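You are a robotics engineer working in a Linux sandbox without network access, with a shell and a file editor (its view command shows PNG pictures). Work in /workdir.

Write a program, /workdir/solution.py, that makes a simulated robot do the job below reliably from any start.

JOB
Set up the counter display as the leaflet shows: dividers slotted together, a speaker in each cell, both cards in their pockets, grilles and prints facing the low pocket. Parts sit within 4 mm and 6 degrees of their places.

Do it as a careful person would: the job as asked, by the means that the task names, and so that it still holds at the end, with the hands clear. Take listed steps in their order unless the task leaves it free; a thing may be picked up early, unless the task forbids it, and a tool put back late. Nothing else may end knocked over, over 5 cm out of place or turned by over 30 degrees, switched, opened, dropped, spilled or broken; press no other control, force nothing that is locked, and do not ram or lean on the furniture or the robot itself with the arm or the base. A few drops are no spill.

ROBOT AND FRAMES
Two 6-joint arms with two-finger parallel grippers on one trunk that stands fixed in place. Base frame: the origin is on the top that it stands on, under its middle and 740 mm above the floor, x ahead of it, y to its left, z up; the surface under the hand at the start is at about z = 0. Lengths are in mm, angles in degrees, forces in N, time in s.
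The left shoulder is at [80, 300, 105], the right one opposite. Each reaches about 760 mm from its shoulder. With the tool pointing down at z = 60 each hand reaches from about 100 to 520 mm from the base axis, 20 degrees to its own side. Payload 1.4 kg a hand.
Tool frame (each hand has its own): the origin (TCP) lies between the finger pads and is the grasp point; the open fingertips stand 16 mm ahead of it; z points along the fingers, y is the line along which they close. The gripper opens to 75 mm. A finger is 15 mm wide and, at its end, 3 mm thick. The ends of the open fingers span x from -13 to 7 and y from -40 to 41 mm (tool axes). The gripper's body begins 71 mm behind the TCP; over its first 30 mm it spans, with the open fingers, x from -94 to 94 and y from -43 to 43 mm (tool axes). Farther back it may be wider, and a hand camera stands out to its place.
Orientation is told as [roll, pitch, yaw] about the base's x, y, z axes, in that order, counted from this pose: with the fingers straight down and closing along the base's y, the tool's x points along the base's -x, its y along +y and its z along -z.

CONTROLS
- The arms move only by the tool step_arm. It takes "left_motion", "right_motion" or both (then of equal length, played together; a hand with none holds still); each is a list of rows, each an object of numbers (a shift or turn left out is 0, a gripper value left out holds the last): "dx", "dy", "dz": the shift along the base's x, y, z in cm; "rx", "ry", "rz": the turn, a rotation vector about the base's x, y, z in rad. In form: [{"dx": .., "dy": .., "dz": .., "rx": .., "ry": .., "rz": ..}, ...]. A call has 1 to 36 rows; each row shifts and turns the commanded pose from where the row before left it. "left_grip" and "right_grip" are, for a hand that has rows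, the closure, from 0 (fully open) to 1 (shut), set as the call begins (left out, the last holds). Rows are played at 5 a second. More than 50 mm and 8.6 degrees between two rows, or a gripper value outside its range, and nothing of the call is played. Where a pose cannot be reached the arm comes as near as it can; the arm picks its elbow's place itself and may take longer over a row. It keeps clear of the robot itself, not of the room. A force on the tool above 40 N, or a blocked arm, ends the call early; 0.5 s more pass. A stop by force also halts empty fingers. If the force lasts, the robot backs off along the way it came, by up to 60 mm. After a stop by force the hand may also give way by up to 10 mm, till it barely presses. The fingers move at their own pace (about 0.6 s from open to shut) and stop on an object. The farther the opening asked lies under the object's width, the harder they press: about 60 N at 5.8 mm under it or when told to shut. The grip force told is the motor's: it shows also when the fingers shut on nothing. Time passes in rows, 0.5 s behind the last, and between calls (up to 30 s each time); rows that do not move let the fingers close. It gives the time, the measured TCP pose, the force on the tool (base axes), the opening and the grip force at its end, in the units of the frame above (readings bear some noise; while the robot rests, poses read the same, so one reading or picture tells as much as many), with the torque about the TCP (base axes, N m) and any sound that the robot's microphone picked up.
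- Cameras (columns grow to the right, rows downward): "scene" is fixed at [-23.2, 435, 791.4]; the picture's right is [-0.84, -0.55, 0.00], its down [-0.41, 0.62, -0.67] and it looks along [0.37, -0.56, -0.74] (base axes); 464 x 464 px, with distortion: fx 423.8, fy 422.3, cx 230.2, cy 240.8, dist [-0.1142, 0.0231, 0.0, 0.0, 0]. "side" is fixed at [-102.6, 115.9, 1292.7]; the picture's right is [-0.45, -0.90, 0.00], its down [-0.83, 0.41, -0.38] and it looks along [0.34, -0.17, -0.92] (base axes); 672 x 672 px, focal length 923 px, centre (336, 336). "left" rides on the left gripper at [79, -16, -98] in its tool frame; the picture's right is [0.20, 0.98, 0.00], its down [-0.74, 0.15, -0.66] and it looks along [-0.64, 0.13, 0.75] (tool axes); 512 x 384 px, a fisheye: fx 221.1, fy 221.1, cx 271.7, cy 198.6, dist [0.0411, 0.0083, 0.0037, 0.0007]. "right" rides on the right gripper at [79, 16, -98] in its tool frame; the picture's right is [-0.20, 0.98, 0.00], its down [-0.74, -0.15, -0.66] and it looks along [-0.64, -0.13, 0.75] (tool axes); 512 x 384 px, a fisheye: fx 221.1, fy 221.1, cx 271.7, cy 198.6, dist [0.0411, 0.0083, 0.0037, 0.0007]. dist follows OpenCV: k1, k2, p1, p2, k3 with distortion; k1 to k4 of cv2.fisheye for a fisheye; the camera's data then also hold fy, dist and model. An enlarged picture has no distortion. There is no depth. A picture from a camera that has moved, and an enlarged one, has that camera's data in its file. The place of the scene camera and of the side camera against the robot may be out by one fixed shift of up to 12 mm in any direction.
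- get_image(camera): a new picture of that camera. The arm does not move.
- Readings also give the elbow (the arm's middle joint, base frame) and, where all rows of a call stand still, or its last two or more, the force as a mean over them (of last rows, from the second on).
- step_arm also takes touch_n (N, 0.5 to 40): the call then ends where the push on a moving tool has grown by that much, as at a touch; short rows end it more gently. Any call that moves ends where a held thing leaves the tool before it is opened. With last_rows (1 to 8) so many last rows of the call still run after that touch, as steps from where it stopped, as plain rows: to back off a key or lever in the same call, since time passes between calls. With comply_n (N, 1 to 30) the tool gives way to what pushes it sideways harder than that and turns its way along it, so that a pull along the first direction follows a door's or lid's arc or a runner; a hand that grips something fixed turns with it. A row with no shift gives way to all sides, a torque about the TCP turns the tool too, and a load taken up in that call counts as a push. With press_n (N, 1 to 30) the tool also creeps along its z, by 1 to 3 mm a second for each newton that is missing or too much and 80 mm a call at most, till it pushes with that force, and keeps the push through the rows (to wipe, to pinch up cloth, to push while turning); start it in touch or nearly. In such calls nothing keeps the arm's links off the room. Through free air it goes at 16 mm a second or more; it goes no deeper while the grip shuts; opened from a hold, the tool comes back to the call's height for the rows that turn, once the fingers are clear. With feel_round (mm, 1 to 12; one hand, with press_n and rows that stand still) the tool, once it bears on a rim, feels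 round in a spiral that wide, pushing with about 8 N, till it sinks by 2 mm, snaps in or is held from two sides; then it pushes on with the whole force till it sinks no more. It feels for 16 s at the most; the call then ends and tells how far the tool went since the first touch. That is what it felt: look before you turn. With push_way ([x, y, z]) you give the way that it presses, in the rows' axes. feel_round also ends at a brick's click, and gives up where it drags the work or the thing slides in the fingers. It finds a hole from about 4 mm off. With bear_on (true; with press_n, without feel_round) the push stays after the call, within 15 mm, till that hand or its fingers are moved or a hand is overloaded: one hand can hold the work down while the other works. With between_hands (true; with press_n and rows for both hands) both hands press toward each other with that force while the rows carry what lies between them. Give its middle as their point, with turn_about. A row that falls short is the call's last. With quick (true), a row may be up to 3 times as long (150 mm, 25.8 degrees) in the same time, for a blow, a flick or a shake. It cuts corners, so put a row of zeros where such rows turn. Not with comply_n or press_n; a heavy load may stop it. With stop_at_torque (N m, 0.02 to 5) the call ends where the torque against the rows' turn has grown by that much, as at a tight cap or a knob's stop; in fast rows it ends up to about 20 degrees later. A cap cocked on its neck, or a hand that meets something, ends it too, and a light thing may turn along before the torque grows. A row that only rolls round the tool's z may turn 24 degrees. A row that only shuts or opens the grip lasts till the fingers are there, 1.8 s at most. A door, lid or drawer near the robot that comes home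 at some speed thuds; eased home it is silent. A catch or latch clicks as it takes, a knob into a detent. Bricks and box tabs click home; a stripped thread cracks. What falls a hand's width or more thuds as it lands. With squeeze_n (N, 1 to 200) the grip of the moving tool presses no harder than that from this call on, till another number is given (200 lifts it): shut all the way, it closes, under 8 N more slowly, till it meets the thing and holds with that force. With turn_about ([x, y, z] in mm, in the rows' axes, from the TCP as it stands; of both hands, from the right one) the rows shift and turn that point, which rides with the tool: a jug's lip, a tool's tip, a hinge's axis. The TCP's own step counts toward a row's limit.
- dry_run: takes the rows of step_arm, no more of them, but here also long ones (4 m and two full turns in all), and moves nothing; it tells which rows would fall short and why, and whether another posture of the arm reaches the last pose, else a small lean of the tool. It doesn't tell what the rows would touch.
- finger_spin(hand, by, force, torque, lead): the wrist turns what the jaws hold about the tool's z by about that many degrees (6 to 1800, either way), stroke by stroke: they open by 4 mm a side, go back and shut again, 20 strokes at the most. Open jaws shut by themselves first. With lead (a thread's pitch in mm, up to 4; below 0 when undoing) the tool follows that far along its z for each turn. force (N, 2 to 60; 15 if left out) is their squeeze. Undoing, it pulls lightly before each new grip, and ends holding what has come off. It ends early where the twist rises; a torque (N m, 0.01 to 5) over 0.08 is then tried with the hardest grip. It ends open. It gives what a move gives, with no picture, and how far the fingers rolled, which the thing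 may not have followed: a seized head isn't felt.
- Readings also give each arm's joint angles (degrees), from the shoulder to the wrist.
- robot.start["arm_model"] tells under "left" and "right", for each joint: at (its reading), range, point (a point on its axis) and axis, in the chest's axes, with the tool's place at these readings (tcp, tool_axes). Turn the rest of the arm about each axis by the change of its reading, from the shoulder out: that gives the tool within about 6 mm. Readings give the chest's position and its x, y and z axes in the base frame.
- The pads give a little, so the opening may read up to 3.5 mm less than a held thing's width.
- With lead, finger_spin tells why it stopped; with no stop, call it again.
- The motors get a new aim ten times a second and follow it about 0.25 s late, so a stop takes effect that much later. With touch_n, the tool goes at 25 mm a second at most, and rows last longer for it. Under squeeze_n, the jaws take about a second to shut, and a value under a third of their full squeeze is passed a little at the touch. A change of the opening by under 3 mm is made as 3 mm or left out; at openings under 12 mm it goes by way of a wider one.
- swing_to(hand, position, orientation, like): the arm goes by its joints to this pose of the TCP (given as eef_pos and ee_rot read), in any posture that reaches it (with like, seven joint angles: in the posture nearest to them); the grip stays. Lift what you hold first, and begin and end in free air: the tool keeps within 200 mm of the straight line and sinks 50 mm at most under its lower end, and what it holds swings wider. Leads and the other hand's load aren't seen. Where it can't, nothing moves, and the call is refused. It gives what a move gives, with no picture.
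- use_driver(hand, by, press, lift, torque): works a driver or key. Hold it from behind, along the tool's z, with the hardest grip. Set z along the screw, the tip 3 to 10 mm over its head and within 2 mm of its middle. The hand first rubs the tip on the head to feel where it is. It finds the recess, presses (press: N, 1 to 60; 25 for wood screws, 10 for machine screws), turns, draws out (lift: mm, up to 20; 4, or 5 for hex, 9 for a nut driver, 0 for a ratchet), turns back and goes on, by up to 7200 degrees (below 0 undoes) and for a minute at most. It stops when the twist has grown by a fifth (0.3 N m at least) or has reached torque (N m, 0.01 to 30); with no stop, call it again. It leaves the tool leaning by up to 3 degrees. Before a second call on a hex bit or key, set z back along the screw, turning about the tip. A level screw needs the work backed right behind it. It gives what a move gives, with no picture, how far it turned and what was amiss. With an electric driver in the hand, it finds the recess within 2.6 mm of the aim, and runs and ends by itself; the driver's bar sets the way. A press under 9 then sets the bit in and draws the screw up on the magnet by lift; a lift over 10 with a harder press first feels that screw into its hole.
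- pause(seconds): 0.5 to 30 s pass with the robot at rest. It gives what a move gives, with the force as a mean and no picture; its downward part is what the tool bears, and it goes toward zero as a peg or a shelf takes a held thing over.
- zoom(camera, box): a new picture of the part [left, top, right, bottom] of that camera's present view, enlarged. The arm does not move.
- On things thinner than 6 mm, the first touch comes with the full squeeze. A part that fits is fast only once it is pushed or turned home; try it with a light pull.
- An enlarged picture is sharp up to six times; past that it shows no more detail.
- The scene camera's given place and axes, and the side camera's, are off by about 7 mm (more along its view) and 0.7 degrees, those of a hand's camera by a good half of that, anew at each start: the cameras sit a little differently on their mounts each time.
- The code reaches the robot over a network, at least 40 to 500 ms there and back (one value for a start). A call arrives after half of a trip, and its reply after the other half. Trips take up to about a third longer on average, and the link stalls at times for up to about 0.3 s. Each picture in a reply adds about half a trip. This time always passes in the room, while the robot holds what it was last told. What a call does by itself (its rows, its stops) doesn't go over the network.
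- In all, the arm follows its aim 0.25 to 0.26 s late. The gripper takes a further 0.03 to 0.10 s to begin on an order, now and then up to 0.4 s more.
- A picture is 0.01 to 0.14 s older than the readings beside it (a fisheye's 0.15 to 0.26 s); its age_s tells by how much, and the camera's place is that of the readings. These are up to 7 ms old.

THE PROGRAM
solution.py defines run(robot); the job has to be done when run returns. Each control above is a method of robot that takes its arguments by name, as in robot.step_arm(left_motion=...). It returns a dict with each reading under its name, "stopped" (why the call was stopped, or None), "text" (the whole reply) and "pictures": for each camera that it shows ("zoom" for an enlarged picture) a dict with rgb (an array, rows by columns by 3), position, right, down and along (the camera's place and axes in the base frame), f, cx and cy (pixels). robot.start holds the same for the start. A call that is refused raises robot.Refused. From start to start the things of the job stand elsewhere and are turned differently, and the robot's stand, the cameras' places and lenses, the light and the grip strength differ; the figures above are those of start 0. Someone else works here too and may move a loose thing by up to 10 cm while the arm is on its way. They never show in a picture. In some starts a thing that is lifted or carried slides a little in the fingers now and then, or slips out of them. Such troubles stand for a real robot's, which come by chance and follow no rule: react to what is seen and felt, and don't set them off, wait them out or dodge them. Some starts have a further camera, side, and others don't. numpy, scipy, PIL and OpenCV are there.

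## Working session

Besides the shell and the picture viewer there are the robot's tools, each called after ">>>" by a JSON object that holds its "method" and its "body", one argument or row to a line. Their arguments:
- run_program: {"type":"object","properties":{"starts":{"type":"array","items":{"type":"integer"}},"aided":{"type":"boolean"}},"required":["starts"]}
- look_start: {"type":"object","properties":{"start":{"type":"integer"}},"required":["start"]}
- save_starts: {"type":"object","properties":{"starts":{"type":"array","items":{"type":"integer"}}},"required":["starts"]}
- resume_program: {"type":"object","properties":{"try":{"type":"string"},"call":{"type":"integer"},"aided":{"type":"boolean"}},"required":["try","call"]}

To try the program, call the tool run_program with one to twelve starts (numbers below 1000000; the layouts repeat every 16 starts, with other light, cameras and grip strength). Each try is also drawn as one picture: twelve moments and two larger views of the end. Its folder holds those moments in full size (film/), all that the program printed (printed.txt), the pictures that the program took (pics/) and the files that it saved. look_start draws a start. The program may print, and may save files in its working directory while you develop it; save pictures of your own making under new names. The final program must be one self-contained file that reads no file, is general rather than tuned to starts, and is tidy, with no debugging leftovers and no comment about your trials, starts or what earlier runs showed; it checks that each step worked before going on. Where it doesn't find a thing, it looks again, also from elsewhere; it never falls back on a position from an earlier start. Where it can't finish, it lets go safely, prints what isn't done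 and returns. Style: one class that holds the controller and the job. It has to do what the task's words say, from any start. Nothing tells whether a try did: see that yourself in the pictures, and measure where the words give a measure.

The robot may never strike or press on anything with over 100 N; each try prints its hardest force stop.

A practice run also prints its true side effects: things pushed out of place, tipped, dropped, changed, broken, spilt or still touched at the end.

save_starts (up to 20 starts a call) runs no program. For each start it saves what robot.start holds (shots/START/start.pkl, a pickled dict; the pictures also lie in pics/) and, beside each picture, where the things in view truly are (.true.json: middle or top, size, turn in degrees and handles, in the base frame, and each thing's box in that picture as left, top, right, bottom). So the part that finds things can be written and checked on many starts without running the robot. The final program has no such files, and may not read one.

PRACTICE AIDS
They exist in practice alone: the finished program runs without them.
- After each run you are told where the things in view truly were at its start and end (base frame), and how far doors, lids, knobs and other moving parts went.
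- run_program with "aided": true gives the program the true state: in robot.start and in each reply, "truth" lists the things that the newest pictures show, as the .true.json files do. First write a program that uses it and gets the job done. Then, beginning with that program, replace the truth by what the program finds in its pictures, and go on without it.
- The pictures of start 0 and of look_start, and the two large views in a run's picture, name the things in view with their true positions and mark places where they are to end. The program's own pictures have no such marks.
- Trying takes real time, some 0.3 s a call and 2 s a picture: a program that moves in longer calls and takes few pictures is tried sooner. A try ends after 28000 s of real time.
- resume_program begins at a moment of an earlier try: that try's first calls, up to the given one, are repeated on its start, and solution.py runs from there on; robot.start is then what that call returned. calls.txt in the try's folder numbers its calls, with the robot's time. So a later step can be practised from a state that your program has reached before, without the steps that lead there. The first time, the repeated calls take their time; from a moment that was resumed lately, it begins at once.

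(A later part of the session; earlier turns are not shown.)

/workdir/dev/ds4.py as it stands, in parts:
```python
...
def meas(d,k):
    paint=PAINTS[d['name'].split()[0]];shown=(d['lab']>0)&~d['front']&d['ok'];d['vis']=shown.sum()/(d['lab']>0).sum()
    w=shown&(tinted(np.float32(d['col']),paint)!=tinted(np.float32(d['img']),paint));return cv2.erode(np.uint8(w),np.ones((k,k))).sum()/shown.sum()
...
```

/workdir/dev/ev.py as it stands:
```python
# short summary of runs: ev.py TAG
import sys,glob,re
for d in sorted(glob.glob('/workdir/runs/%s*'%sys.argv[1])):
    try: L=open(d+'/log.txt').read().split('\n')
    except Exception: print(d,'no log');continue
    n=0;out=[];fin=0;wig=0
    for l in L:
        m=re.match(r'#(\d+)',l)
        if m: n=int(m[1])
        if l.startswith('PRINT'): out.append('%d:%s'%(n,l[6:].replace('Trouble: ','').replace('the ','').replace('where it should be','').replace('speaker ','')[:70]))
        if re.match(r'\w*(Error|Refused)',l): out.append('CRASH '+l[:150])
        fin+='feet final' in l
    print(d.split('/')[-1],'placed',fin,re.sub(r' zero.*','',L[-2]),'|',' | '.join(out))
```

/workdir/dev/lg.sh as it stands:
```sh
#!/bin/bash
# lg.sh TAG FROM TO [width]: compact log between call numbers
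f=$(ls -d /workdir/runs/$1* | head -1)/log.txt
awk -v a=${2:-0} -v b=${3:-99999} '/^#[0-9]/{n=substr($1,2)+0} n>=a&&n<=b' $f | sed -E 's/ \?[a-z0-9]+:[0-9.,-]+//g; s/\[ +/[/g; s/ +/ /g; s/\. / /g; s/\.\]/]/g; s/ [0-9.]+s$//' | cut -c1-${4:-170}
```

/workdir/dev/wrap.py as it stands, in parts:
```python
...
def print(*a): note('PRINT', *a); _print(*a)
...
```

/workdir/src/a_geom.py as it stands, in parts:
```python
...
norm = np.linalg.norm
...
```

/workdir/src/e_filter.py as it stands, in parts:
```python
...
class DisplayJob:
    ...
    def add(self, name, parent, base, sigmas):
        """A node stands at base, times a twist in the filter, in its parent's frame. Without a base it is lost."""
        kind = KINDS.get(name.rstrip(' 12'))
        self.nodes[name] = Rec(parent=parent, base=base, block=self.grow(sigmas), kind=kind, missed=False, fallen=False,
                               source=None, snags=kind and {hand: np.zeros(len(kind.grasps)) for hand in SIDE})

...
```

>>> {"method": "run_program", "body": {
  "starts": [200,201,202,203,204,205,206,207,208,209,210,211]
}}

```text
start 200: the program ran to its end; ended at 613 s after 395 calls; force stops 0; side effects: none; picture: runs/034_start200/film.png
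truly, at the start (base frame, mm): blue display tray middle [271.0, -170.0, 21.0], turned 5.0 degrees; long divider middle [365.0, -356.0, 21.0], turned -180.0 degrees; short divider middle [436.0, -292.0, 21.0], turned -180.0 degrees; short divider middle [294.0, -292.0, 21.0], turned -180.0 degrees; small red speaker middle [458.0, -174.0, 34.0], turned 45.0 degrees; small red speaker middle [223.0, 76.0, 34.0], turned 169.0 degrees; small yellow speaker middle [352.0, 126.0, 34.0], turned -62.0 degrees; small yellow speaker middle [431.0, 14.0, 34.0], turned -104.0 degrees; small blue speaker middle [253.0, -35.0, 34.0], turned 144.0 degrees; small blue speaker middle [510.0, 163.0, 34.0], turned 107.0 degrees; header card middle [365.0, -388.0, 74.0], turned -180.0 degrees; price card middle [300.0, -324.0, 24.0], turned -180.0 degrees; red wireless module middle [305.0, -468.0, 5.0], turned -90.0 degrees; circuit board middle [375.0, -495.0, 22.0], turned -93.0 degrees; battery pack middle [245.0, -500.0, 8.0], turned -86.0 degrees; white battery clip middle [305.0, -535.0, 7.0], turned -90.0 degrees
truly, at the end (base frame, mm): blue display tray middle [272.0, -166.0, 21.0], turned 5.0 degrees; long divider middle [272.0, -166.0, 19.0], turned -175.0 degrees; short divider middle [236.0, -169.0, 19.0], turned -85.0 degrees; short divider middle [308.0, -162.0, 19.0], turned 95.0 degrees; small red speaker middle [198.0, -142.0, 38.0], turned 5.0 degrees; small red speaker middle [203.0, -204.0, 38.0], turned 5.0 degrees; small yellow speaker middle [270.0, -136.0, 38.0], turned 6.0 degrees; small yellow speaker middle [276.0, -194.0, 38.0], turned 5.0 degrees; small blue speaker middle [345.0, -190.0, 38.0], turned 5.0 degrees; small blue speaker middle [341.0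, -129.0, 38.0], turned 5.0 degrees; header card middle [268.0, -103.0, 72.0], turned 5.0 degrees; price card middle [277.0, -230.0, 22.0], turned 5.0 degrees; battery pack middle [245.0, -500.0, 8.0], turned -86.0 degrees; red wireless module middle [305.0, -468.0, 5.0], turned -90.0 degrees; white battery clip middle [305.0, -535.0, 7.0], turned -90.0 degrees; circuit board middle [375.0, -495.0, 22.0], turned -93.0 degrees
Trouble: the yellow speaker 2 has moved.
Trouble: the yellow speaker 2 has moved.
The display is set up.

start 201: the program ran to its end; ended at 692 s after 364 calls; force stops 0; side effects: none; picture: runs/034_start201/film.png
truly, at the start (base frame, mm): blue display tray middle [201.0, 78.0, 21.0], turned -69.0 degrees; long divider middle [365.0, -156.0, 21.0], turned -180.0 degrees; short divider middle [436.0, -92.0, 21.0], turned -180.0 degrees; short divider middle [294.0, -92.0, 21.0], turned -180.0 degrees; small red speaker middle [434.0, -31.0, 34.0], turned 5.0 degrees; small red speaker middle [219.0, 259.0, 34.0], turned -95.0 degrees; small yellow speaker middle [472.0, 177.0, 34.0], turned 74.0 degrees; small yellow speaker middle [298.0, 343.0, 34.0], turned 102.0 degrees; small blue speaker middle [414.0, 78.0, 34.0], turned -166.0 degrees; small blue speaker middle [396.0, 290.0, 34.0], turned -102.0 degrees; header card middle [365.0, -188.0, 74.0], turned -180.0 degrees; price card middle [300.0, -124.0, 24.0], turned -180.0 degrees; circuit board middle [375.0, -295.0, 22.0], turned -93.0 degrees; white battery clip middle [305.0, -335.0, 7.0], turned -90.0 degrees; red wireless module middle [305.0, -268.0, 5.0], turned -90.0 degrees; battery pack middle [245.0, -300.0, 8.0], turned -86.0 degrees
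truly, at the end (base frame, mm): blue display tray middle [213.0, 81.0, 21.0], turned -70.0 degrees; long divider middle [213.0, 82.0, 19.0], turned -70.0 degrees; short divider middle [200.0, 115.0, 19.0], turned -158.0 degrees; short divider middle [225.0, 48.0, 19.0], turned -160.0 degrees; small red speaker middle [159.0, 138.0, 38.0], turned -69.0 degrees; small red speaker middle [215.0, 159.0, 38.0], turned -69.0 degrees; small yellow speaker middle [186.0, 71.0, 38.0], turned -70.0 degrees; small yellow speaker middle [241.0, 94.0, 38.0], turned -70.0 degrees; small blue speaker middle [266.0, 23.0, 38.0], turned -69.0 degrees; small blue speaker middle [210.0, 2.0, 38.0], turned -70.0 degrees; header card middle [272.0, 103.0, 72.0], turned -70.0 degrees; price card middle [153.0, 58.0, 22.0], turned -69.0 degrees; white battery clip middle [305.0, -335.0, 7.0], turned -90.0 degrees; battery pack middle [245.0, -300.0, 8.0], turned -86.0 degrees; red wireless module middle [305.0, -268.0, 5.0], turned -90.0 degrees; circuit board middle [375.0, -295.0, 22.0], turned -93.0 degrees
The display is set up.

start 202: the program ran to its end; ended at 756 s after 416 calls; force stops 0; side effects: none; picture: runs/034_start202/film.png
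truly, at the start (base frame, mm): blue display tray middle [232.0, -140.0, 21.0], turned 179.0 degrees; long divider middle [365.0, -356.0, 21.0], turned -180.0 degrees; short divider middle [436.0, -292.0, 21.0], turned -180.0 degrees; short divider middle [294.0, -292.0, 21.0], turned -180.0 degrees; small red speaker middle [377.0, 84.0, 34.0], turned -56.0 degrees; small red speaker middle [423.0, -121.0, 34.0], turned 129.0 degrees; small yellow speaker middle [566.0, 81.0, 34.0], turned 9.0 degrees; small yellow speaker middle [207.0, 182.0, 34.0], turned 78.0 degrees; small blue speaker middle [469.0, -15.0, 34.0], turned 17.0 degrees; small blue speaker middle [346.0, 203.0, 34.0], turned 136.0 degrees; header card middle [365.0, -388.0, 74.0], turned -180.0 degrees; price card middle [300.0, -324.0, 24.0], turned -180.0 degrees; red wireless module middle [305.0, -468.0, 5.0], turned -90.0 degrees; circuit board middle [375.0, -495.0, 22.0], turned -93.0 degrees; leaflet middle [630.0, -193.0, 133.0], turned -91.0 degrees; battery pack middle [245.0, -500.0, 8.0], turned -86.0 degrees
truly, at the end (base frame, mm): blue display tray middle [229.0, -142.0, 21.0], turned 179.0 degrees; long divider middle [229.0, -143.0, 19.0], turned 179.0 degrees; short divider middle [193.0, -142.0, 19.0], turned -90.0 degrees; short divider middle [265.0, -143.0, 19.0], turned -90.0 degrees; small red speaker middle [302.0, -112.0, 38.0], turned 179.0 degrees; small red speaker middle [300.0, -173.0, 38.0], turned 180.0 degrees; small yellow speaker middle [229.0, -114.0, 38.0], turned 179.0 degrees; small yellow speaker middle [229.0, -173.0, 38.0], turned 179.0 degrees; small blue speaker middle [157.0, -113.0, 38.0], turned 179.0 degrees; small blue speaker middle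 [157.0, -171.0, 38.0], turned 180.0 degrees; header card middle [227.0, -205.0, 72.0], turned 179.0 degrees; price card middle [230.0, -80.0, 22.0], turned 179.0 degrees; red wireless module middle [305.0, -468.0, 5.0], turned -90.0 degrees; battery pack middle [245.0, -500.0, 8.0], turned -86.0 degrees; circuit board middle [375.0, -495.0, 22.0], turned -93.0 degrees; white battery clip middle [305.0, -535.0, 7.0], turned -90.0 degrees
Trouble: the yellow speaker 2 has moved.
The display is set up.

start 203: the program ran to its end; ended at 645 s after 380 calls; force stops 0; side effects: none; picture: runs/034_start203/film.png
truly, at the start (base frame, mm): blue display tray middle [183.0, 77.0, 21.0], turned 81.0 degrees; long divider middle [365.0, -156.0, 21.0], turned -180.0 degrees; short divider middle [436.0, -92.0, 21.0], turned -180.0 degrees; short divider middle [294.0, -92.0, 21.0], turned -180.0 degrees; small red speaker middle [476.0, 133.0, 34.0], turned 156.0 degrees; small red speaker middle [286.0, 276.0, 34.0], turned 119.0 degrees; small yellow speaker middle [249.0, 398.0, 34.0], turned -160.0 degrees; small yellow speaker middle [359.0, 94.0, 34.0], turned 61.0 degrees; small blue speaker middle [454.0, 242.0, 34.0], turned -122.0 degrees; small blue speaker middle [383.0, 430.0, 34.0], turned -53.0 degrees; header card middle [365.0, -188.0, 74.0], turned -180.0 degrees; price card middle [300.0, -124.0, 24.0], turned -180.0 degrees; circuit board middle [375.0, -295.0, 22.0], turned -93.0 degrees; white battery clip middle [305.0, -335.0, 7.0], turned -90.0 degrees; red wireless module middle [305.0, -268.0, 5.0], turned -90.0 degrees; battery pack middle [245.0, -300.0, 8.0], turned -86.0 degrees
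truly, at the end (base frame, mm): blue display tray middle [181.0, 80.0, 21.0], turned 81.0 degrees; long divider middle [181.0, 81.0, 19.0], turned -99.0 degrees; short divider middle [187.0, 116.0, 19.0], turned 169.0 degrees; short divider middle [175.0, 45.0, 19.0], turned 170.0 degrees; small red speaker middle [200.0, 5.0, 38.0], turned 81.0 degrees; small red speaker middle [140.0, 16.0, 38.0], turned 81.0 degrees; small yellow speaker middle [151.0, 87.0, 38.0], turned 81.0 degrees; small yellow speaker middle [209.0, 75.0, 38.0], turned 81.0 degrees; small blue speaker middle [163.0, 157.0, 38.0], turned 81.0 degrees; small blue speaker middle [223.0, 146.0, 38.0], turned 81.0 degrees; header card middle [119.0, 92.0, 72.0], turned 81.0 degrees; price card middle [245.0, 71.0, 22.0], turned 81.0 degrees; white battery clip middle [305.0, -335.0, 7.0], turned -90.0 degrees; battery pack middle [245.0, -300.0, 8.0], turned -86.0 degrees; long grey shell middle [290.0, -500.0, 28.0], turned -90.0 degrees; red wireless module middle [305.0, -268.0, 5.0], turned -90.0 degrees
Trouble: the yellow speaker 1 has moved.
The display is set up.

start 204: the program ran to its end; ended at 568 s after 357 calls; force stops 0; side effects: none; picture: runs/034_start204/film.png
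truly, at the start (base frame, mm): blue display tray middle [208.0, -197.0, 21.0], turned -91.0 degrees; long divider middle [265.0, -406.0, 21.0], turned -180.0 degrees; short divider middle [336.0, -342.0, 21.0], turned -180.0 degrees; short divider middle [194.0, -342.0, 21.0], turned -180.0 degrees; small red speaker middle [337.0, -246.0, 34.0], turned -112.0 degrees; small red speaker middle [68.0, -110.0, 34.0], turned -32.0 degrees; small yellow speaker middle [339.0, -38.0, 34.0], turned -80.0 degrees; small yellow speaker middle [172.0, 124.0, 34.0], turned -82.0 degrees; small blue speaker middle [245.0, 23.0, 34.0], turned 156.0 degrees; small blue speaker middle [117.0, -10.0, 34.0], turned -122.0 degrees; header card middle [265.0, -438.0, 74.0], turned -180.0 degrees; price card middle [200.0, -374.0, 24.0], turned -180.0 degrees; leaflet middle [501.0, -100.0, 133.0], turned -93.0 degrees; circuit board middle [275.0, -545.0, 22.0], turned -93.0 degrees; red wireless module middle [205.0, -518.0, 5.0], turned -90.0 degrees; white battery clip middle [205.0, -585.0, 7.0], turned -90.0 degrees
truly, at the end (base frame, mm): blue display tray middle [221.0, -199.0, 21.0], turned -92.0 degrees; long divider middle [222.0, -200.0, 19.0], turned -92.0 degrees; short divider middle [223.0, -164.0, 19.0], turned 179.0 degrees; short divider middle [221.0, -236.0, 19.0], turned 179.0 degrees; small red speaker middle [253.0, -128.0, 38.0], turned -91.0 degrees; small red speaker middle [195.0, -128.0, 38.0], turned -92.0 degrees; small yellow speaker middle [191.0, -200.0, 38.0], turned -92.0 degrees; small yellow speaker middle [252.0, -201.0, 38.0], turned -91.0 degrees; small blue speaker middle [189.0, -271.0, 38.0], turned -91.0 degrees; small blue speaker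 middle [250.0, -272.0, 38.0], turned -91.0 degrees; header card middle [284.0, -201.0, 72.0], turned -92.0 degrees; price card middle [157.0, -199.0, 22.0], turned -92.0 degrees; red wireless module middle [205.0, -518.0, 5.0], turned -90.0 degrees; circuit board middle [275.0, -545.0, 22.0], turned -93.0 degrees; battery pack middle [145.0, -550.0, 8.0], turned -86.0 degrees; white battery clip middle [205.0, -585.0, 7.0], turned -90.0 degrees
Trouble: the yellow speaker 2 has moved.
The display is set up.

start 205: the program ran to its end; ended at 626 s after 346 calls; force stops 0; side effects: none; picture: runs/034_start205/film.png
truly, at the start (base frame, mm): blue display tray middle [218.0, -105.0, 21.0], turned -50.0 degrees; long divider middle [365.0, -356.0, 21.0], turned -180.0 degrees; short divider middle [436.0, -292.0, 21.0], turned -180.0 degrees; short divider middle [294.0, -292.0, 21.0], turned -180.0 degrees; small red speaker middle [425.0, -177.0, 34.0], turned -168.0 degrees; small red speaker middle [180.0, 81.0, 34.0], turned -104.0 degrees; small yellow speaker middle [407.0, 174.0, 34.0], turned 24.0 degrees; small yellow speaker middle [413.0, 27.0, 34.0], turned 164.0 degrees; small blue speaker middle [400.0, -78.0, 34.0], turned -10.0 degrees; small blue speaker middle [508.0, 183.0, 34.0], turned 153.0 degrees; header card middle [365.0, -388.0, 74.0], turned -180.0 degrees; price card middle [300.0, -324.0, 24.0], turned -180.0 degrees; red wireless module middle [305.0, -468.0, 5.0], turned -90.0 degrees; circuit board middle [375.0, -495.0, 22.0], turned -93.0 degrees; leaflet middle [621.0, -140.0, 133.0], turned -92.0 degrees; battery pack middle [245.0, -500.0, 8.0], turned -86.0 degrees
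truly, at the end (base frame, mm): blue display tray middle [226.0, -104.0, 21.0], turned -48.0 degrees; long divider middle [227.0, -104.0, 19.0], turned 132.0 degrees; short divider middle [251.0, -130.0, 19.0], turned -138.0 degrees; short divider middle [203.0, -77.0, 19.0], turned -138.0 degrees; small red speaker middle [156.0, -71.0, 38.0], turned -48.0 degrees; small red speaker middle [201.0, -32.0, 38.0], turned -48.0 degrees; small yellow speaker middle [249.0, -83.0, 38.0], turned -48.0 degrees; small yellow speaker middle [206.0, -123.0, 38.0], turned -48.0 degrees; small blue speaker middle [297.0, -136.0, 38.0], turned -48.0 degrees; small blue speaker middle [251.0, -178.0, 38.0], turned -48.0 degrees; header card middle [274.0, -63.0, 72.0], turned -48.0 degrees; price card middle [180.0, -145.0, 22.0], turned -48.0 degrees; red wireless module middle [305.0, -468.0, 5.0], turned -90.0 degrees; battery pack middle [245.0, -500.0, 8.0], turned -86.0 degrees; white battery clip middle [305.0, -535.0, 7.0], turned -90.0 degrees; circuit board middle [375.0, -495.0, 22.0], turned -93.0 degrees
The display is set up.

start 206: the program ran to its end; ended at 688 s after 339 calls; force stops 0; side effects: none; picture: runs/034_start206/film.png
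truly, at the start (base frame, mm): blue display tray middle [269.0, -123.0, 21.0], turned -93.0 degrees; long divider middle [365.0, -356.0, 21.0], turned -180.0 degrees; short divider middle [436.0, -292.0, 21.0], turned -180.0 degrees; short divider middle [294.0, -292.0, 21.0], turned -180.0 degrees; small red speaker middle [431.0, -205.0, 34.0], turned -75.0 degrees; small red speaker middle [378.0, 158.0, 34.0], turned 177.0 degrees; small yellow speaker middle [380.0, 44.0, 34.0], turned 172.0 degrees; small yellow speaker middle [133.0, -77.0, 34.0], turned 36.0 degrees; small blue speaker middle [470.0, -98.0, 34.0], turned -159.0 degrees; small blue speaker middle [524.0, 234.0, 34.0], turned -7.0 degrees; header card middle [365.0, -388.0, 74.0], turned -180.0 degrees; price card middle [300.0, -324.0, 24.0], turned -180.0 degrees; red wireless module middle [305.0, -468.0, 5.0], turned -90.0 degrees; circuit board middle [375.0, -495.0, 22.0], turned -93.0 degrees; battery pack middle [245.0, -500.0, 8.0], turned -86.0 degrees; leaflet middle [628.0, -113.0, 133.0], turned -89.0 degrees
truly, at the end (base frame, mm): blue display tray middle [272.0, -127.0, 21.0], turned -93.0 degrees; long divider middle [272.0, -127.0, 19.0], turned -93.0 degrees; short divider middle [270.0, -163.0, 19.0], turned 177.0 degrees; short divider middle [274.0, -91.0, 19.0], turned 176.0 degrees; small red speaker middle [304.0, -56.0, 38.0], turned -93.0 degrees; small red speaker middle [245.0, -53.0, 38.0], turned -93.0 degrees; small yellow speaker middle [244.0, -127.0, 38.0], turned -93.0 degrees; small yellow speaker middle [302.0, -129.0, 38.0], turned -93.0 degrees; small blue speaker middle [299.0, -201.0, 38.0], turned -93.0 degrees; small blue speaker middle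 [237.0, -195.0, 38.0], turned -93.0 degrees; header card middle [335.0, -130.0, 72.0], turned -93.0 degrees; price card middle [208.0, -124.0, 22.0], turned -93.0 degrees; red wireless module middle [305.0, -468.0, 5.0], turned -90.0 degrees; battery pack middle [245.0, -500.0, 8.0], turned -86.0 degrees; white battery clip middle [305.0, -535.0, 7.0], turned -90.0 degrees; circuit board middle [375.0, -495.0, 22.0], turned -93.0 degrees
Trouble: the blue speaker 1 has moved.
The display is set up.

start 207: the program ran to its end; ended at 731 s after 457 calls; force stops 0; side effects: none; picture: runs/034_start207/film.png
truly, at the start (base frame, mm): blue display tray middle [244.0, -122.0, 21.0], turned -117.0 degrees; long divider middle [365.0, -356.0, 21.0], turned -180.0 degrees; short divider middle [436.0, -292.0, 21.0], turned -180.0 degrees; short divider middle [294.0, -292.0, 21.0], turned -180.0 degrees; small red speaker middle [435.0, -214.0, 34.0], turned -82.0 degrees; small red speaker middle [303.0, 196.0, 34.0], turned 113.0 degrees; small yellow speaker middle [425.0, 8.0, 34.0], turned -87.0 degrees; small yellow speaker middle [320.0, 78.0, 34.0], turned -56.0 degrees; small blue speaker middle [472.0, -118.0, 34.0], turned 139.0 degrees; small blue speaker middle [472.0, 124.0, 34.0], turned -167.0 degrees; header card middle [365.0, -388.0, 74.0], turned -180.0 degrees; price card middle [300.0, -324.0, 24.0], turned -180.0 degrees; circuit board middle [375.0, -495.0, 22.0], turned -93.0 degrees; leaflet middle [632.0, -140.0, 133.0], turned -90.0 degrees; battery pack middle [245.0, -500.0, 8.0], turned -86.0 degrees; white battery clip middle [305.0, -535.0, 7.0], turned -90.0 degrees
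truly, at the end (base frame, mm): blue display tray middle [271.0, -131.0, 21.0], turned -121.0 degrees; long divider middle [272.0, -131.0, 19.0], turned -121.0 degrees; short divider middle [253.0, -162.0, 19.0], turned 148.0 degrees; short divider middle [290.0, -100.0, 19.0], turned 148.0 degrees; small red speaker middle [335.0, -86.0, 38.0], turned -121.0 degrees; small red speaker middle [282.0, -53.0, 38.0], turned -121.0 degrees; small yellow speaker middle [248.0, -114.0, 38.0], turned -123.0 degrees; small yellow speaker middle [296.0, -147.0, 38.0], turned -121.0 degrees; small blue speaker middle [260.0, -209.0, 38.0], turned -121.0 degrees; small blue speaker middle [210.0, -178.0, 38.0], turned -121.0 degrees; header card middle [325.0, -164.0, 72.0], turned -121.0 degrees; price card middle [217.0, -100.0, 22.0], turned -121.0 degrees; red wireless module middle [305.0, -468.0, 5.0], turned -90.0 degrees; battery pack middle [245.0, -500.0, 8.0], turned -86.0 degrees; white battery clip middle [305.0, -535.0, 7.0], turned -90.0 degrees; circuit board middle [375.0, -495.0, 22.0], turned -93.0 degrees
Trouble: the short divider 2 does not go in.
Trouble: the yellow speaker 1 has moved.
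The display is set up.

start 208: the program ran to its end; ended at 740 s after 433 calls; force stops 0; side effects: none; picture: runs/034_start208/film.png
truly, at the start (base frame, mm): blue display tray middle [246.0, -109.0, 21.0], turned 6.0 degrees; long divider middle [365.0, -356.0, 21.0], turned -180.0 degrees; short divider middle [436.0, -292.0, 21.0], turned -180.0 degrees; short divider middle [294.0, -292.0, 21.0], turned -180.0 degrees; small red speaker middle [441.0, -190.0, 34.0], turned -144.0 degrees; small red speaker middle [449.0, -83.0, 34.0], turned -91.0 degrees; small yellow speaker middle [530.0, 142.0, 34.0], turned 10.0 degrees; small yellow speaker middle [451.0, 17.0, 34.0], turned -70.0 degrees; small blue speaker middle [192.0, 78.0, 34.0], turned -34.0 degrees; small blue speaker middle [342.0, 51.0, 34.0], turned -119.0 degrees; header card middle [365.0, -388.0, 74.0], turned -180.0 degrees; price card middle [300.0, -324.0, 24.0], turned -180.0 degrees; red wireless module middle [305.0, -468.0, 5.0], turned -90.0 degrees; circuit board middle [375.0, -495.0, 22.0], turned -93.0 degrees; leaflet middle [629.0, -142.0, 133.0], turned -91.0 degrees; battery pack middle [245.0, -500.0, 8.0], turned -86.0 degrees
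truly, at the end (base frame, mm): blue display tray middle [247.0, -103.0, 21.0], turned 7.0 degrees; long divider middle [248.0, -102.0, 19.0], turned -173.0 degrees; short divider middle [284.0, -98.0, 19.0], turned -83.0 degrees; short divider middle [213.0, -107.0, 19.0], turned -82.0 degrees; small red speaker middle [179.0, -143.0, 38.0], turned 7.0 degrees; small red speaker middle [173.0, -83.0, 38.0], turned 7.0 degrees; small yellow speaker middle [252.0, -131.0, 38.0], turned 8.0 degrees; small yellow speaker middle [243.0, -73.0, 38.0], turned 7.0 degrees; small blue speaker middle [315.0, -64.0, 38.0], turned 7.0 degrees; small blue speaker middle [322.0, -125.0, 38.0], turned 7.0 degrees; header card middle [241.0, -41.0, 72.0], turned 7.0 degrees; price card middle [256.0, -166.0, 22.0], turned 7.0 degrees; red wireless module middle [305.0, -468.0, 5.0], turned -90.0 degrees; battery pack middle [245.0, -500.0, 8.0], turned -86.0 degrees; white battery clip middle [305.0, -535.0, 7.0], turned -90.0 degrees; circuit board middle [375.0, -495.0, 22.0], turned -93.0 degrees
Trouble: the header card is not seen where it should be.
Trouble: the left arm finds no free way.
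The display is set up.

start 209: the program ran to its end; ended at 575 s after 340 calls; force stops 0; side effects: none; picture: runs/034_start209/film.png
truly, at the start (base frame, mm): blue display tray middle [247.0, -152.0, 21.0], turned 168.0 degrees; long divider middle [365.0, -356.0, 21.0], turned -180.0 degrees; short divider middle [436.0, -292.0, 21.0], turned -180.0 degrees; short divider middle [294.0, -292.0, 21.0], turned -180.0 degrees; small red speaker middle [446.0, -208.0, 34.0], turned -95.0 degrees; small red speaker middle [191.0, 97.0, 34.0], turned 48.0 degrees; small yellow speaker middle [452.0, 4.0, 34.0], turned 25.0 degrees; small yellow speaker middle [237.0, -3.0, 34.0], turned -59.0 degrees; small blue speaker middle [329.0, 33.0, 34.0], turned -101.0 degrees; small blue speaker middle [344.0, 171.0, 34.0], turned -167.0 degrees; header card middle [365.0, -388.0, 74.0], turned -180.0 degrees; price card middle [300.0, -324.0, 24.0], turned -180.0 degrees; circuit board middle [375.0, -495.0, 22.0], turned -93.0 degrees; battery pack middle [245.0, -500.0, 8.0], turned -86.0 degrees; white battery clip middle [305.0, -535.0, 7.0], turned -90.0 degrees; leaflet middle [630.0, -130.0, 133.0], turned -90.0 degrees
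truly, at the end (base frame, mm): blue display tray middle [244.0, -161.0, 21.0], turned 168.0 degrees; long divider middle [244.0, -162.0, 19.0], turned 168.0 degrees; short divider middle [209.0, -154.0, 19.0], turned -102.0 degrees; short divider middle [278.0, -169.0, 19.0], turned -102.0 degrees; small red speaker middle [307.0, -204.0, 38.0], turned 168.0 degrees; small red speaker middle [319.0, -148.0, 38.0], turned 168.0 degrees; small yellow speaker middle [250.0, -134.0, 38.0], turned 168.0 degrees; small yellow speaker middle [237.0, -191.0, 38.0], turned 168.0 degrees; small blue speaker middle [168.0, -176.0, 38.0], turned 168.0 degrees; small blue speaker middle [180.0, -116.0, 38.0], turned 168.0 degrees; header card middle [231.0, -223.0, 72.0], turned 168.0 degrees; price card middle [258.0, -100.0, 22.0], turned 168.0 degrees; red wireless module middle [305.0, -468.0, 5.0], turned -90.0 degrees; battery pack middle [245.0, -500.0, 8.0], turned -86.0 degrees; white battery clip middle [305.0, -535.0, 7.0], turned -90.0 degrees; circuit board middle [375.0, -495.0, 22.0], turned -93.0 degrees
Trouble: the left hand met something on its way to the blue speaker 2.
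Trouble: the red speaker 2 has moved.
Trouble: the left hand met something on its way to the blue speaker 2.
The display is set up.

start 210: the program ran to its end; ended at 794 s after 398 calls; force stops 0; side effects: none; picture: runs/034_start210/film.png
truly, at the start (base frame, mm): blue display tray middle [188.0, -54.0, 21.0], turned 1.0 degrees; long divider middle [365.0, -356.0, 21.0], turned -180.0 degrees; short divider middle [436.0, -292.0, 21.0], turned -180.0 degrees; short divider middle [294.0, -292.0, 21.0], turned -180.0 degrees; small red speaker middle [404.0, -211.0, 34.0], turned 146.0 degrees; small red speaker middle [227.0, 105.0, 34.0], turned -59.0 degrees; small yellow speaker middle [406.0, 10.0, 34.0], turned -133.0 degrees; small yellow speaker middle [353.0, 121.0, 34.0], turned -176.0 degrees; small blue speaker middle [420.0, -90.0, 34.0], turned 156.0 degrees; small blue speaker middle [363.0, 256.0, 34.0], turned -123.0 degrees; header card middle [365.0, -388.0, 74.0], turned -180.0 degrees; price card middle [300.0, -324.0, 24.0], turned -180.0 degrees; red wireless module middle [305.0, -468.0, 5.0], turned -90.0 degrees; circuit board middle [375.0, -495.0, 22.0], turned -93.0 degrees; leaflet middle [616.0, -148.0, 133.0], turned -90.0 degrees; torn driver middle [180.0, 580.0, 13.0], turned -90.0 degrees
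truly, at the end (base frame, mm): blue display tray middle [190.0, -48.0, 21.0], turned 1.0 degrees; long divider middle [190.0, -48.0, 19.0], turned -179.0 degrees; short divider middle [225.0, -47.0, 19.0], turned -90.0 degrees; short divider middle [154.0, -48.0, 19.0], turned -89.0 degrees; small red speaker middle [118.0, -78.0, 38.0], turned 2.0 degrees; small red speaker middle [117.0, -19.0, 38.0], turned 0.0 degrees; small yellow speaker middle [190.0, -77.0, 38.0], turned -1.0 degrees; small yellow speaker middle [188.0, -17.0, 38.0], turned 1.0 degrees; small blue speaker middle [261.0, -77.0, 38.0], turned 1.0 degrees; small blue speaker middle [262.0, -17.0, 38.0], turned 1.0 degrees; header card middle [188.0, 15.0, 72.0], turned 1.0 degrees; price card middle [189.0, -112.0, 22.0], turned 1.0 degrees; red wireless module middle [305.0, -468.0, 5.0], turned -90.0 degrees; battery pack middle [245.0, -500.0, 8.0], turned -86.0 degrees; circuit board middle [375.0, -495.0, 22.0], turned -93.0 degrees; white battery clip middle [305.0, -535.0, 7.0], turned -90.0 degrees
The display is set up.

start 211: the program ran to its end; ended at 604 s after 373 calls; force stops 0; side effects: none; picture: runs/034_start211/film.png
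truly, at the start (base frame, mm): blue display tray middle [228.0, 28.0, 21.0], turned 173.0 degrees; long divider middle [365.0, -156.0, 21.0], turned -180.0 degrees; short divider middle [436.0, -92.0, 21.0], turned -180.0 degrees; short divider middle [294.0, -92.0, 21.0], turned -180.0 degrees; small red speaker middle [433.0, 109.0, 34.0], turned -165.0 degrees; small red speaker middle [264.0, 205.0, 34.0], turned -105.0 degrees; small yellow speaker middle [300.0, 303.0, 34.0], turned 4.0 degrees; small yellow speaker middle [408.0, 280.0, 34.0], turned 5.0 degrees; small blue speaker middle [162.0, 220.0, 34.0], turned -126.0 degrees; small blue speaker middle [443.0, 427.0, 34.0], turned 82.0 degrees; header card middle [365.0, -188.0, 74.0], turned -180.0 degrees; price card middle [300.0, -124.0, 24.0], turned -180.0 degrees; circuit board middle [375.0, -295.0, 22.0], turned -93.0 degrees; white battery clip middle [305.0, -335.0, 7.0], turned -90.0 degrees; red wireless module middle [305.0, -268.0, 5.0], turned -90.0 degrees; battery pack middle [245.0, -300.0, 8.0], turned -86.0 degrees
truly, at the end (base frame, mm): blue display tray middle [225.0, 18.0, 21.0], turned 174.0 degrees; long divider middle [225.0, 18.0, 19.0], turned 174.0 degrees; short divider middle [189.0, 22.0, 19.0], turned -97.0 degrees; short divider middle [260.0, 15.0, 19.0], turned -96.0 degrees; small red speaker middle [294.0, -18.0, 38.0], turned 174.0 degrees; small red speaker middle [301.0, 41.0, 38.0], turned 174.0 degrees; small yellow speaker middle [220.0, -11.0, 38.0], turned 173.0 degrees; small yellow speaker middle [227.0, 48.0, 38.0], turned 174.0 degrees; small blue speaker middle [157.0, 55.0, 38.0], turned 173.0 degrees; small blue speaker middle [150.0,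 -5.0, 38.0], turned 174.0 degrees; header card middle [217.0, -44.0, 72.0], turned 174.0 degrees; price card middle [234.0, 82.0, 22.0], turned 174.0 degrees; white battery clip middle [305.0, -335.0, 7.0], turned -90.0 degrees; battery pack middle [245.0, -300.0, 8.0], turned -86.0 degrees; long grey shell middle [290.0, -500.0, 28.0], turned -90.0 degrees; red wireless module middle [305.0, -268.0, 5.0], turned -90.0 degrees
The display is set up.
```

```bash
cd /workdir; python3 dev/ev.py 034 | cut -c1-260; ls runs/034_start207; cat runs/034_start207/printed.txt | tail -5; tail -2 runs/034_start207/calls.txt | cut -c1-300
```

```text
034_start200 placed 11 end: calls 395 clock 612.7 real 1015 | 169:yellow 2 has moved. | 171:yellow 2 has moved. | 395:The display is set up.
034_start201 placed 11 end: calls 364 clock 691.4 real 1049 | 364:The display is set up.
034_start202 placed 11 end: calls 416 clock 755.4 real 1169 | 171:yellow 2 has moved. | 416:The display is set up.
034_start203 placed 11 end: calls 380 clock 645.0 real 1080 | 166:yellow 1 has moved. | 380:The display is set up.
034_start204 placed 11 end: calls 357 clock 568.1 real 927 | 142:yellow 2 has moved. | 357:The display is set up.
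034_start205 placed 11 end: calls 346 clock 625.5 real 961 | 346:The display is set up.
034_start206 placed 11 end: calls 339 clock 688.1 real 1031 | 164:blue 1 has moved. | 339:The display is set up.
034_start207 placed 11 end: calls 457 clock 731.1 real 1233 | 186:short divider 2 does not go in. | 269:yellow 1 has moved. | 457:The display is set up.
034_start208 placed 11 end: calls 433 clock 740.2 real 1189 | 296:header card is not seen . | 354:left arm finds no free way. | 433:The display is set up.
034_start209 placed 11 end: calls 340 clock 574.9 real 901 | 177:left hand met something on its way to blue 2. | 181:red 2 has moved. | 187:left hand met something on its way to blue 2. | 340:The display is set up.
034_start210 placed 11 end: calls 398 clock 793.8 real 1116 | 398:The display is set up.
034_start211 placed 11 end: calls 373 clock 604.3 real 1019 | 373:The display is set up.
calls.txt
film
film.png
log.pkl
log.txt
pics
printed.txt
solution.py
Trouble: the short divider 2 does not go in.
Trouble: the yellow speaker 1 has moved.
The display is set up.
456 725.7 s zoom
457 731.1 s step_arm
```

```bash
cd /workdir; cat > dev/meas.py <<'E'
# meas.py: stdin lines "start x y yaw | 11 x (x y z yaw)" in the reply's order -> worst error against the places in the tray
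import sys,numpy as np
P=[[(0,0)],[(35.75,0),(-35.75,0)]]*1
kinds=['lon','sho','sho','red','red','yel','yel','blu','blu','hea','pri']
pl=dict(lon=([(0,0)],19,0,180),sho=([(35.75,0),(-35.75,0)],19,90,180),red=([(-71.8,29.8),(-71.8,-29.8)],38.5,0,360),yel=([(0,29.8),(0,-29.8)],38.5,0,360),blu=([(71.8,29.8),(71.8,-29.8)],38.5,0,360),hea=([(0,63.2)],71.5,0,360),pri=([(0,-63.2)],22,0,360))
for l in sys.stdin:
    v=np.array(l.replace('|',' ').split(),float)
    if not len(v): continue
    s,x,y,a=v[:4];c,n=np.cos(np.radians(a)),np.sin(np.radians(a));e=[];used=set()
    for k,(X,Y,Z,A) in zip(kinds,v[4:].reshape(11,4)):
        p=np.array([c*(X-x)+n*(Y-y),-n*(X-x)+c*(Y-y)]);ps,z,a0,m=pl[k];d=[np.hypot(np.linalg.norm(p-q),Z-z) for q in ps];used.add((k,np.argmin(d)))
        e.append((min(d),abs((A-a-a0+m/2)%m-m/2),k))
    print(int(s),'places',len(used),'worst %.1f mm (%s)'%max((d,k) for d,_,k in e),'%.0f deg'%max(t for _,t,_ in e))
E
python3 dev/meas.py <<'E'
200 272 -166 5 | 272 -166 19 -175 236 -169 19 -85 308 -162 19 95 198 -142 38 5 203 -204 38 5 270 -136 38 6 276 -194 38 5 345 -190 38 5 341 -129 38 5 268 -103 72 5 277 -230 22 5
201 213 81 -70 | 213 82 19 -70 200 115 19 -158 225 48 19 -160 159 138 38 -69 215 159 38 -69 186 71 38 -70 241 94 38 -70 266 23 38 -69 210 2 38 -70 272 103 72 -70 153 58 22 -69
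202 229 -142 179 | 229 -143 19 179 193 -142 19 -90 265 -143 19 -90 302 -112 38 179 300 -173 38 180 229 -114 38 179 229 -173 38 179 157 -113 38 179 157 -171 38 180 227 -205 72 179 230 -80 22 179
203 181 80 81 | 181 81 19 -99 187 116 19 169 175 45 19 170 200 5 38 81 140 16 38 81 151 87 38 81 209 75 38 81 163 157 38 81 223 146 38 81 119 92 72 81 245 71 22 81
204 221 -199 -92 | 222 -200 19 -92 223 -164 19 179 221 -236 19 179 253 -128 38 -91 195 -128 38 -92 191 -200 38 -92 252 -201 38 -91 189 -271 38 -91 250 -272 38 -91 284 -201 72 -92 157 -199 22 -92
205 226 -104 -48 | 227 -104 19 132 251 -130 19 -138 203 -77 19 -138 156 -71 38 -48 201 -32 38 -48 249 -83 38 -48 206 -123 38 -48 297 -136 38 -48 251 -178 38 -48 274 -63 72 -48 180 -145 22 -48
206 272 -127 -93 | 272 -127 19 -93 270 -163 19 177 274 -91 19 176 304 -56 38 -93 245 -53 38 -93 244 -127 38 -93 302 -129 38 -93 299 -201 38 -93 237 -195 38 -93 335 -130 72 -93 208 -124 22 -93
207 271 -131 -121 | 272 -131 19 -121 253 -162 19 148 290 -100 19 148 335 -86 38 -121 282 -53 38 -121 248 -114 38 -123 296 -147 38 -121 260 -209 38 -121 210 -178 38 -121 325 -164 72 -121 217 -100 22 -121
208 247 -103 7 | 248 -102 19 -173 284 -98 19 -83 213 -107 19 -82 179 -143 38 7 173 -83 38 7 252 -131 38 8 243 -73 38 7 315 -64 38 7 322 -125 38 7 241 -41 72 7 256 -166 22 7
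209 244 -161 168 | 244 -162 19 168 209 -154 19 -102 278 -169 19 -102 307 -204 38 168 319 -148 38 168 250 -134 38 168 237 -191 38 168 168 -176 38 168 180 -116 38 168 231 -223 72 168 258 -100 22 168
210 190 -48 1 | 190 -48 19 -179 225 -47 19 -90 154 -48 19 -89 118 -78 38 2 117 -19 38 0 190 -77 38 -1 188 -17 38 1 261 -77 38 1 262 -17 38 1 188 15 72 1 189 -112 22 1
211 225 18 174 | 225 18 19 174 189 22 19 -97 260 15 19 -96 294 -18 38 174 301 41 38 174 220 -11 38 173 227 48 38 174 157 55 38 173 150 -5 38 174 217 -44 72 174 234 82 22 174
E
bash dev/lg.sh 034_start207 76 200 125 | grep -v '^plan' | head -190 | awk '/feet|PRINT|contact|watch|STAGE/' | cut -c1-90 | head -110
```

```text
200 places 11 worst 2.2 mm (yel) 1 deg
201 places 11 worst 2.9 mm (yel) 2 deg
202 places 11 worst 2.2 mm (blu) 1 deg
203 places 11 worst 2.5 mm (yel) 2 deg
204 places 11 worst 2.4 mm (pri) 1 deg
205 places 11 worst 2.4 mm (yel) 0 deg
206 places 11 worst 2.7 mm (blu) 1 deg
207 places 11 worst 3.1 mm (yel) 2 deg
208 places 11 worst 2.1 mm (yel) 1 deg
209 places 11 worst 2.2 mm (yel) 0 deg
210 places 11 worst 2.3 mm (pri) 2 deg
211 places 11 worst 2.7 mm (pri) 1 deg
 feet x -0.8 y -1.7 -1.5 z 32.6..33.0
 feet x 0.1 y -1.2 -1.2 z 32.7..32.9
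 feet x 0.6 y -0.4 -0.7 z 33.3..33.5
#85 r to [250 -86 55] miss [-1.3 -0.9 -0 ] 0.2 F [-0 -0 2] contact
 feet x 0.5 y -3.6 -3.1 z 19.6..19.7
#88 r to [249 -87 49] miss [-0.7 -2.3 16.7] 0.7 F [-0 1 15] contact
 feet x 0.5 y -3.9 -4.2 z 13.9..15.5
#91 r to [251 -85 50] miss [1.7 -1.7 7.2] 1.4 F [-3 -3 4] contact
#92 r to [251 -85 49] miss [1.1 -1 16.9] 1.4 F [-2 2 15] contact
 feet x 0.6 y -2.8 -2.5 z 13.2..16.2
 feet x -0.3 y -0.9 -1.1 z 31.8..32.1
 feet x 0.6 y -1.3 -1.7 z 32.2..32.4
 feet x 0.0 y -0.0 -0.2 z 33.9..34.1
#104 r to [254 -87 55] miss [-2 -1 -0.4] 0.3 F [-0 1 2] contact
 feet x 0.6 y -3.9 -3.4 z 19.4..19.7
#107 r to [253 -88 49] miss [-1.4 -3.3 16.8] 1.0 F [-2 -0 15] contact
 feet x 0.3 y -4.8 -4.9 z 13.5..15.8
#110 r to [255 -87 50] miss [1 -2.6 7.5] 1.2 F [-3 -3 3] contact
#111 r to [255 -86 49] miss [0.5 -1.8 17.4] 1.2 F [-2 3 14] contact
 feet x 0.6 y -4.3 -4.0 z 13.3..16.2
 watch left ['short divider 2', 'tray']
 feet x 0.6 y -4.0 -3.6 z 12.9..16.3
 feet x -0.8 y -1.6 -1.6 z 31.1..31.1
 feet x -0.8 y -1.1 -1.3 z 32.2..32.3
#123 r to [259 -86 55] miss [-0.8 -0.3 -0.2] 0.2 F [0 1 1] contact
 feet x 0.6 y -2.8 -2.5 z 19.9..20.1
#126 r to [258 -88 48] miss [-1.1 -3.1 16.4] 1.2 F [-0 0 14] contact
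 feet x 0.6 y -4.2 -4.5 z 13.1..15.9
#129 r to [261 -87 50] miss [2.6 -2 7.3] 1.3 F [-3 -3 3] contact
#130 r to [261 -87 49] miss [1.9 -1.3 17.3] 1.5 F [-2 1 15] contact
 feet x 0.8 y -3.8 -3.0 z 12.7..16.1
 feet x -0.5 y -3.5 -3.3 z 31.4..31.6
 feet x 0.3 y -2.4 -3.0 z 32.0..32.2
 feet x 0.3 y -1.8 -2.0 z 33.6..33.8
#142 r to [264 -88 55] miss [-1.4 0.2 -0.2] 0.1 F [-1 0 2] contact
 feet x 0.6 y -3.8 -3.5 z 19.9..20.0
#145 r to [263 -89 48] miss [-1.7 -3.4 16.6] 1.0 F [-0 1 14] contact
 feet x 0.6 y -4.9 -5.2 z 13.3..16.0
#148 r to [267 -87 50] miss [2.6 -2.1 7.6] 1.5 F [-3 -4 4] contact
#149 r to [267 -88 49] miss [2.5 -2 17.1] 1.8 F [-3 0 13] contact
 feet x 0.7 y -4.5 -3.5 z 12.7..16.4
 watch left ['short divider 2', 'tray']
 feet x 0.7 y -4.5 -3.5 z 12.8..16.5
 feet x -0.7 y -1.4 -1.7 z 31.5..31.6
 feet x 0.5 y -0.7 -1.2 z 32.8..33.1
 feet x 0.3 y -0.6 -0.7 z 33.1..33.3
#164 r to [272 -87 54] miss [-1.9 -0.3 -1 ] 0.4 F [-3 -2 0] contact
 feet x 0.6 y -2.9 -2.3 z 18.8..19.2
#167 r to [271 -89 49] miss [-1.6 -1.9 16.8] 0.9 F [-1 2 14] contact
 feet x 0.6 y -3.6 -4.3 z 13.5..15.6
#170 r to [274 -87 49] miss [2.2 -2.2 7.1] 1.6 F [-3 -3 3] contact
#171 r to [274 -87 49] miss [1.8 -1.5 17 ] 1.6 F [-1 2 14] contact
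 feet x 0.8 y -3.7 -3.0 z 12.6..16.6
 feet x -3.0 y -1.8 -2.8 z 32.5..33.0
 feet x -7.7 y -0.9 -0.6 z 33.5..33.9
 feet x -7.2 y -0.6 -0.4 z 32.2..32.3
#183 r to [269 -81 61] miss [-1.8 2 6 ] 0.1 F [1 3 8] contact
#184 r to [267 -83 61] miss [2.1 3.7 5.5] 1.9 F [-3 -2 3] contact
 feet x -7.7 y -1.2 -1.0 z 26.4..27.6
PRINT Trouble: the short divider 2 does not go in.
#188 STAGE
 feet x -1.9 y -1.2 -2.2 z 60.2..60.9
 watch left ['short divider 2', 'tray']
 feet x -2.6 y -1.2 -1.8 z 32.5..33.0
 feet x -0.0 y 1.1 1.1 z 32.9..33.1
```

```bash
cd /workdir; export OMP_NUM_THREADS=1; bash dev/lg.sh 034_start207 70 115 150 | grep -v '^plan' | grep look; rm -f v/a.png; python3 dev/rp.py 034_start207 3 440 83 84 86 87 89 90 | cut -c1-10
```

```text
#71 look right tra:93.9,92.9/476 lon:99.9/152 sho2:98.9/124
#74 look left tra:95.9,95.9/759 lon:96.9,96.9/48 sho2:99.9/177
#75 look right tra:94.9,94.9/449 lon:100.9/128 sho2:98.9/124
#77 look left tra:96.9,96.9/771 sho2:99.9/177
#78 look right tra:96.9,95.9/475 sho2:98.9/123
#80 look left tra:95.9,95.9/774 sho2:99.9/173
#81 look right tra:96.9,96.9/474 sho2:98.9/118
#83 look left tra:95.9,95.9/771 sho2:99.9/175
#84 look right tra:95.9,94.9/470 sho2:97.9,97.9/117
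#86 look left tra:96.9,96.9/755 sho2:98.9/104
#87 look right tra:95.9,95.9/459 sho2:99.9/104
#89 look left tra:96.9,96.9/746 sho2:98.9/48
#90 look right tra:97.9/437 sho2:97.9/101
#93 look left tra:95.9,95.9/732(26) sho2:100.9/49
#94 look right tra:97.9/440 sho2:98.9/102
#96 look left tra:97.9,97.9/769 sho2:99.9/175
#97 look right tra:96.9,95.9/473 sho2:97.9,96.9/121
#99 look left tra:97.9,97.9/769 sho2:98.9/173
#100 look right tra:95.9,95.9/482 sho2:98.9/114
#102 look left tra:96.9,97.9/776 sho2:99.9/176
#103 look right tra:94.9,94.9/475 sho2:97.9,97.9/120
#105 look left tra:96.9,96.9/759 sho2:100.9/63
#106 look right tra:96.9,96.9/458 sho2:97.9/105
#108 look left tra:96.9,96.9/749 sho2:100.9/46
#109 look right tra:97.9/436 sho2:97.9/101
#112 look left tra:95.9,96.9/750(41) sho2:100.9/54
#113 look right tra:98.9/435 sho2:100.9/102
#115 look left tra:95.9,95.9/821 lon:91.9,100.9/55(20) sho2:91.9,91.9/149
#83 look l
#84 look r
#86 look l
#87 look r
#89 look l
#90 look r
```

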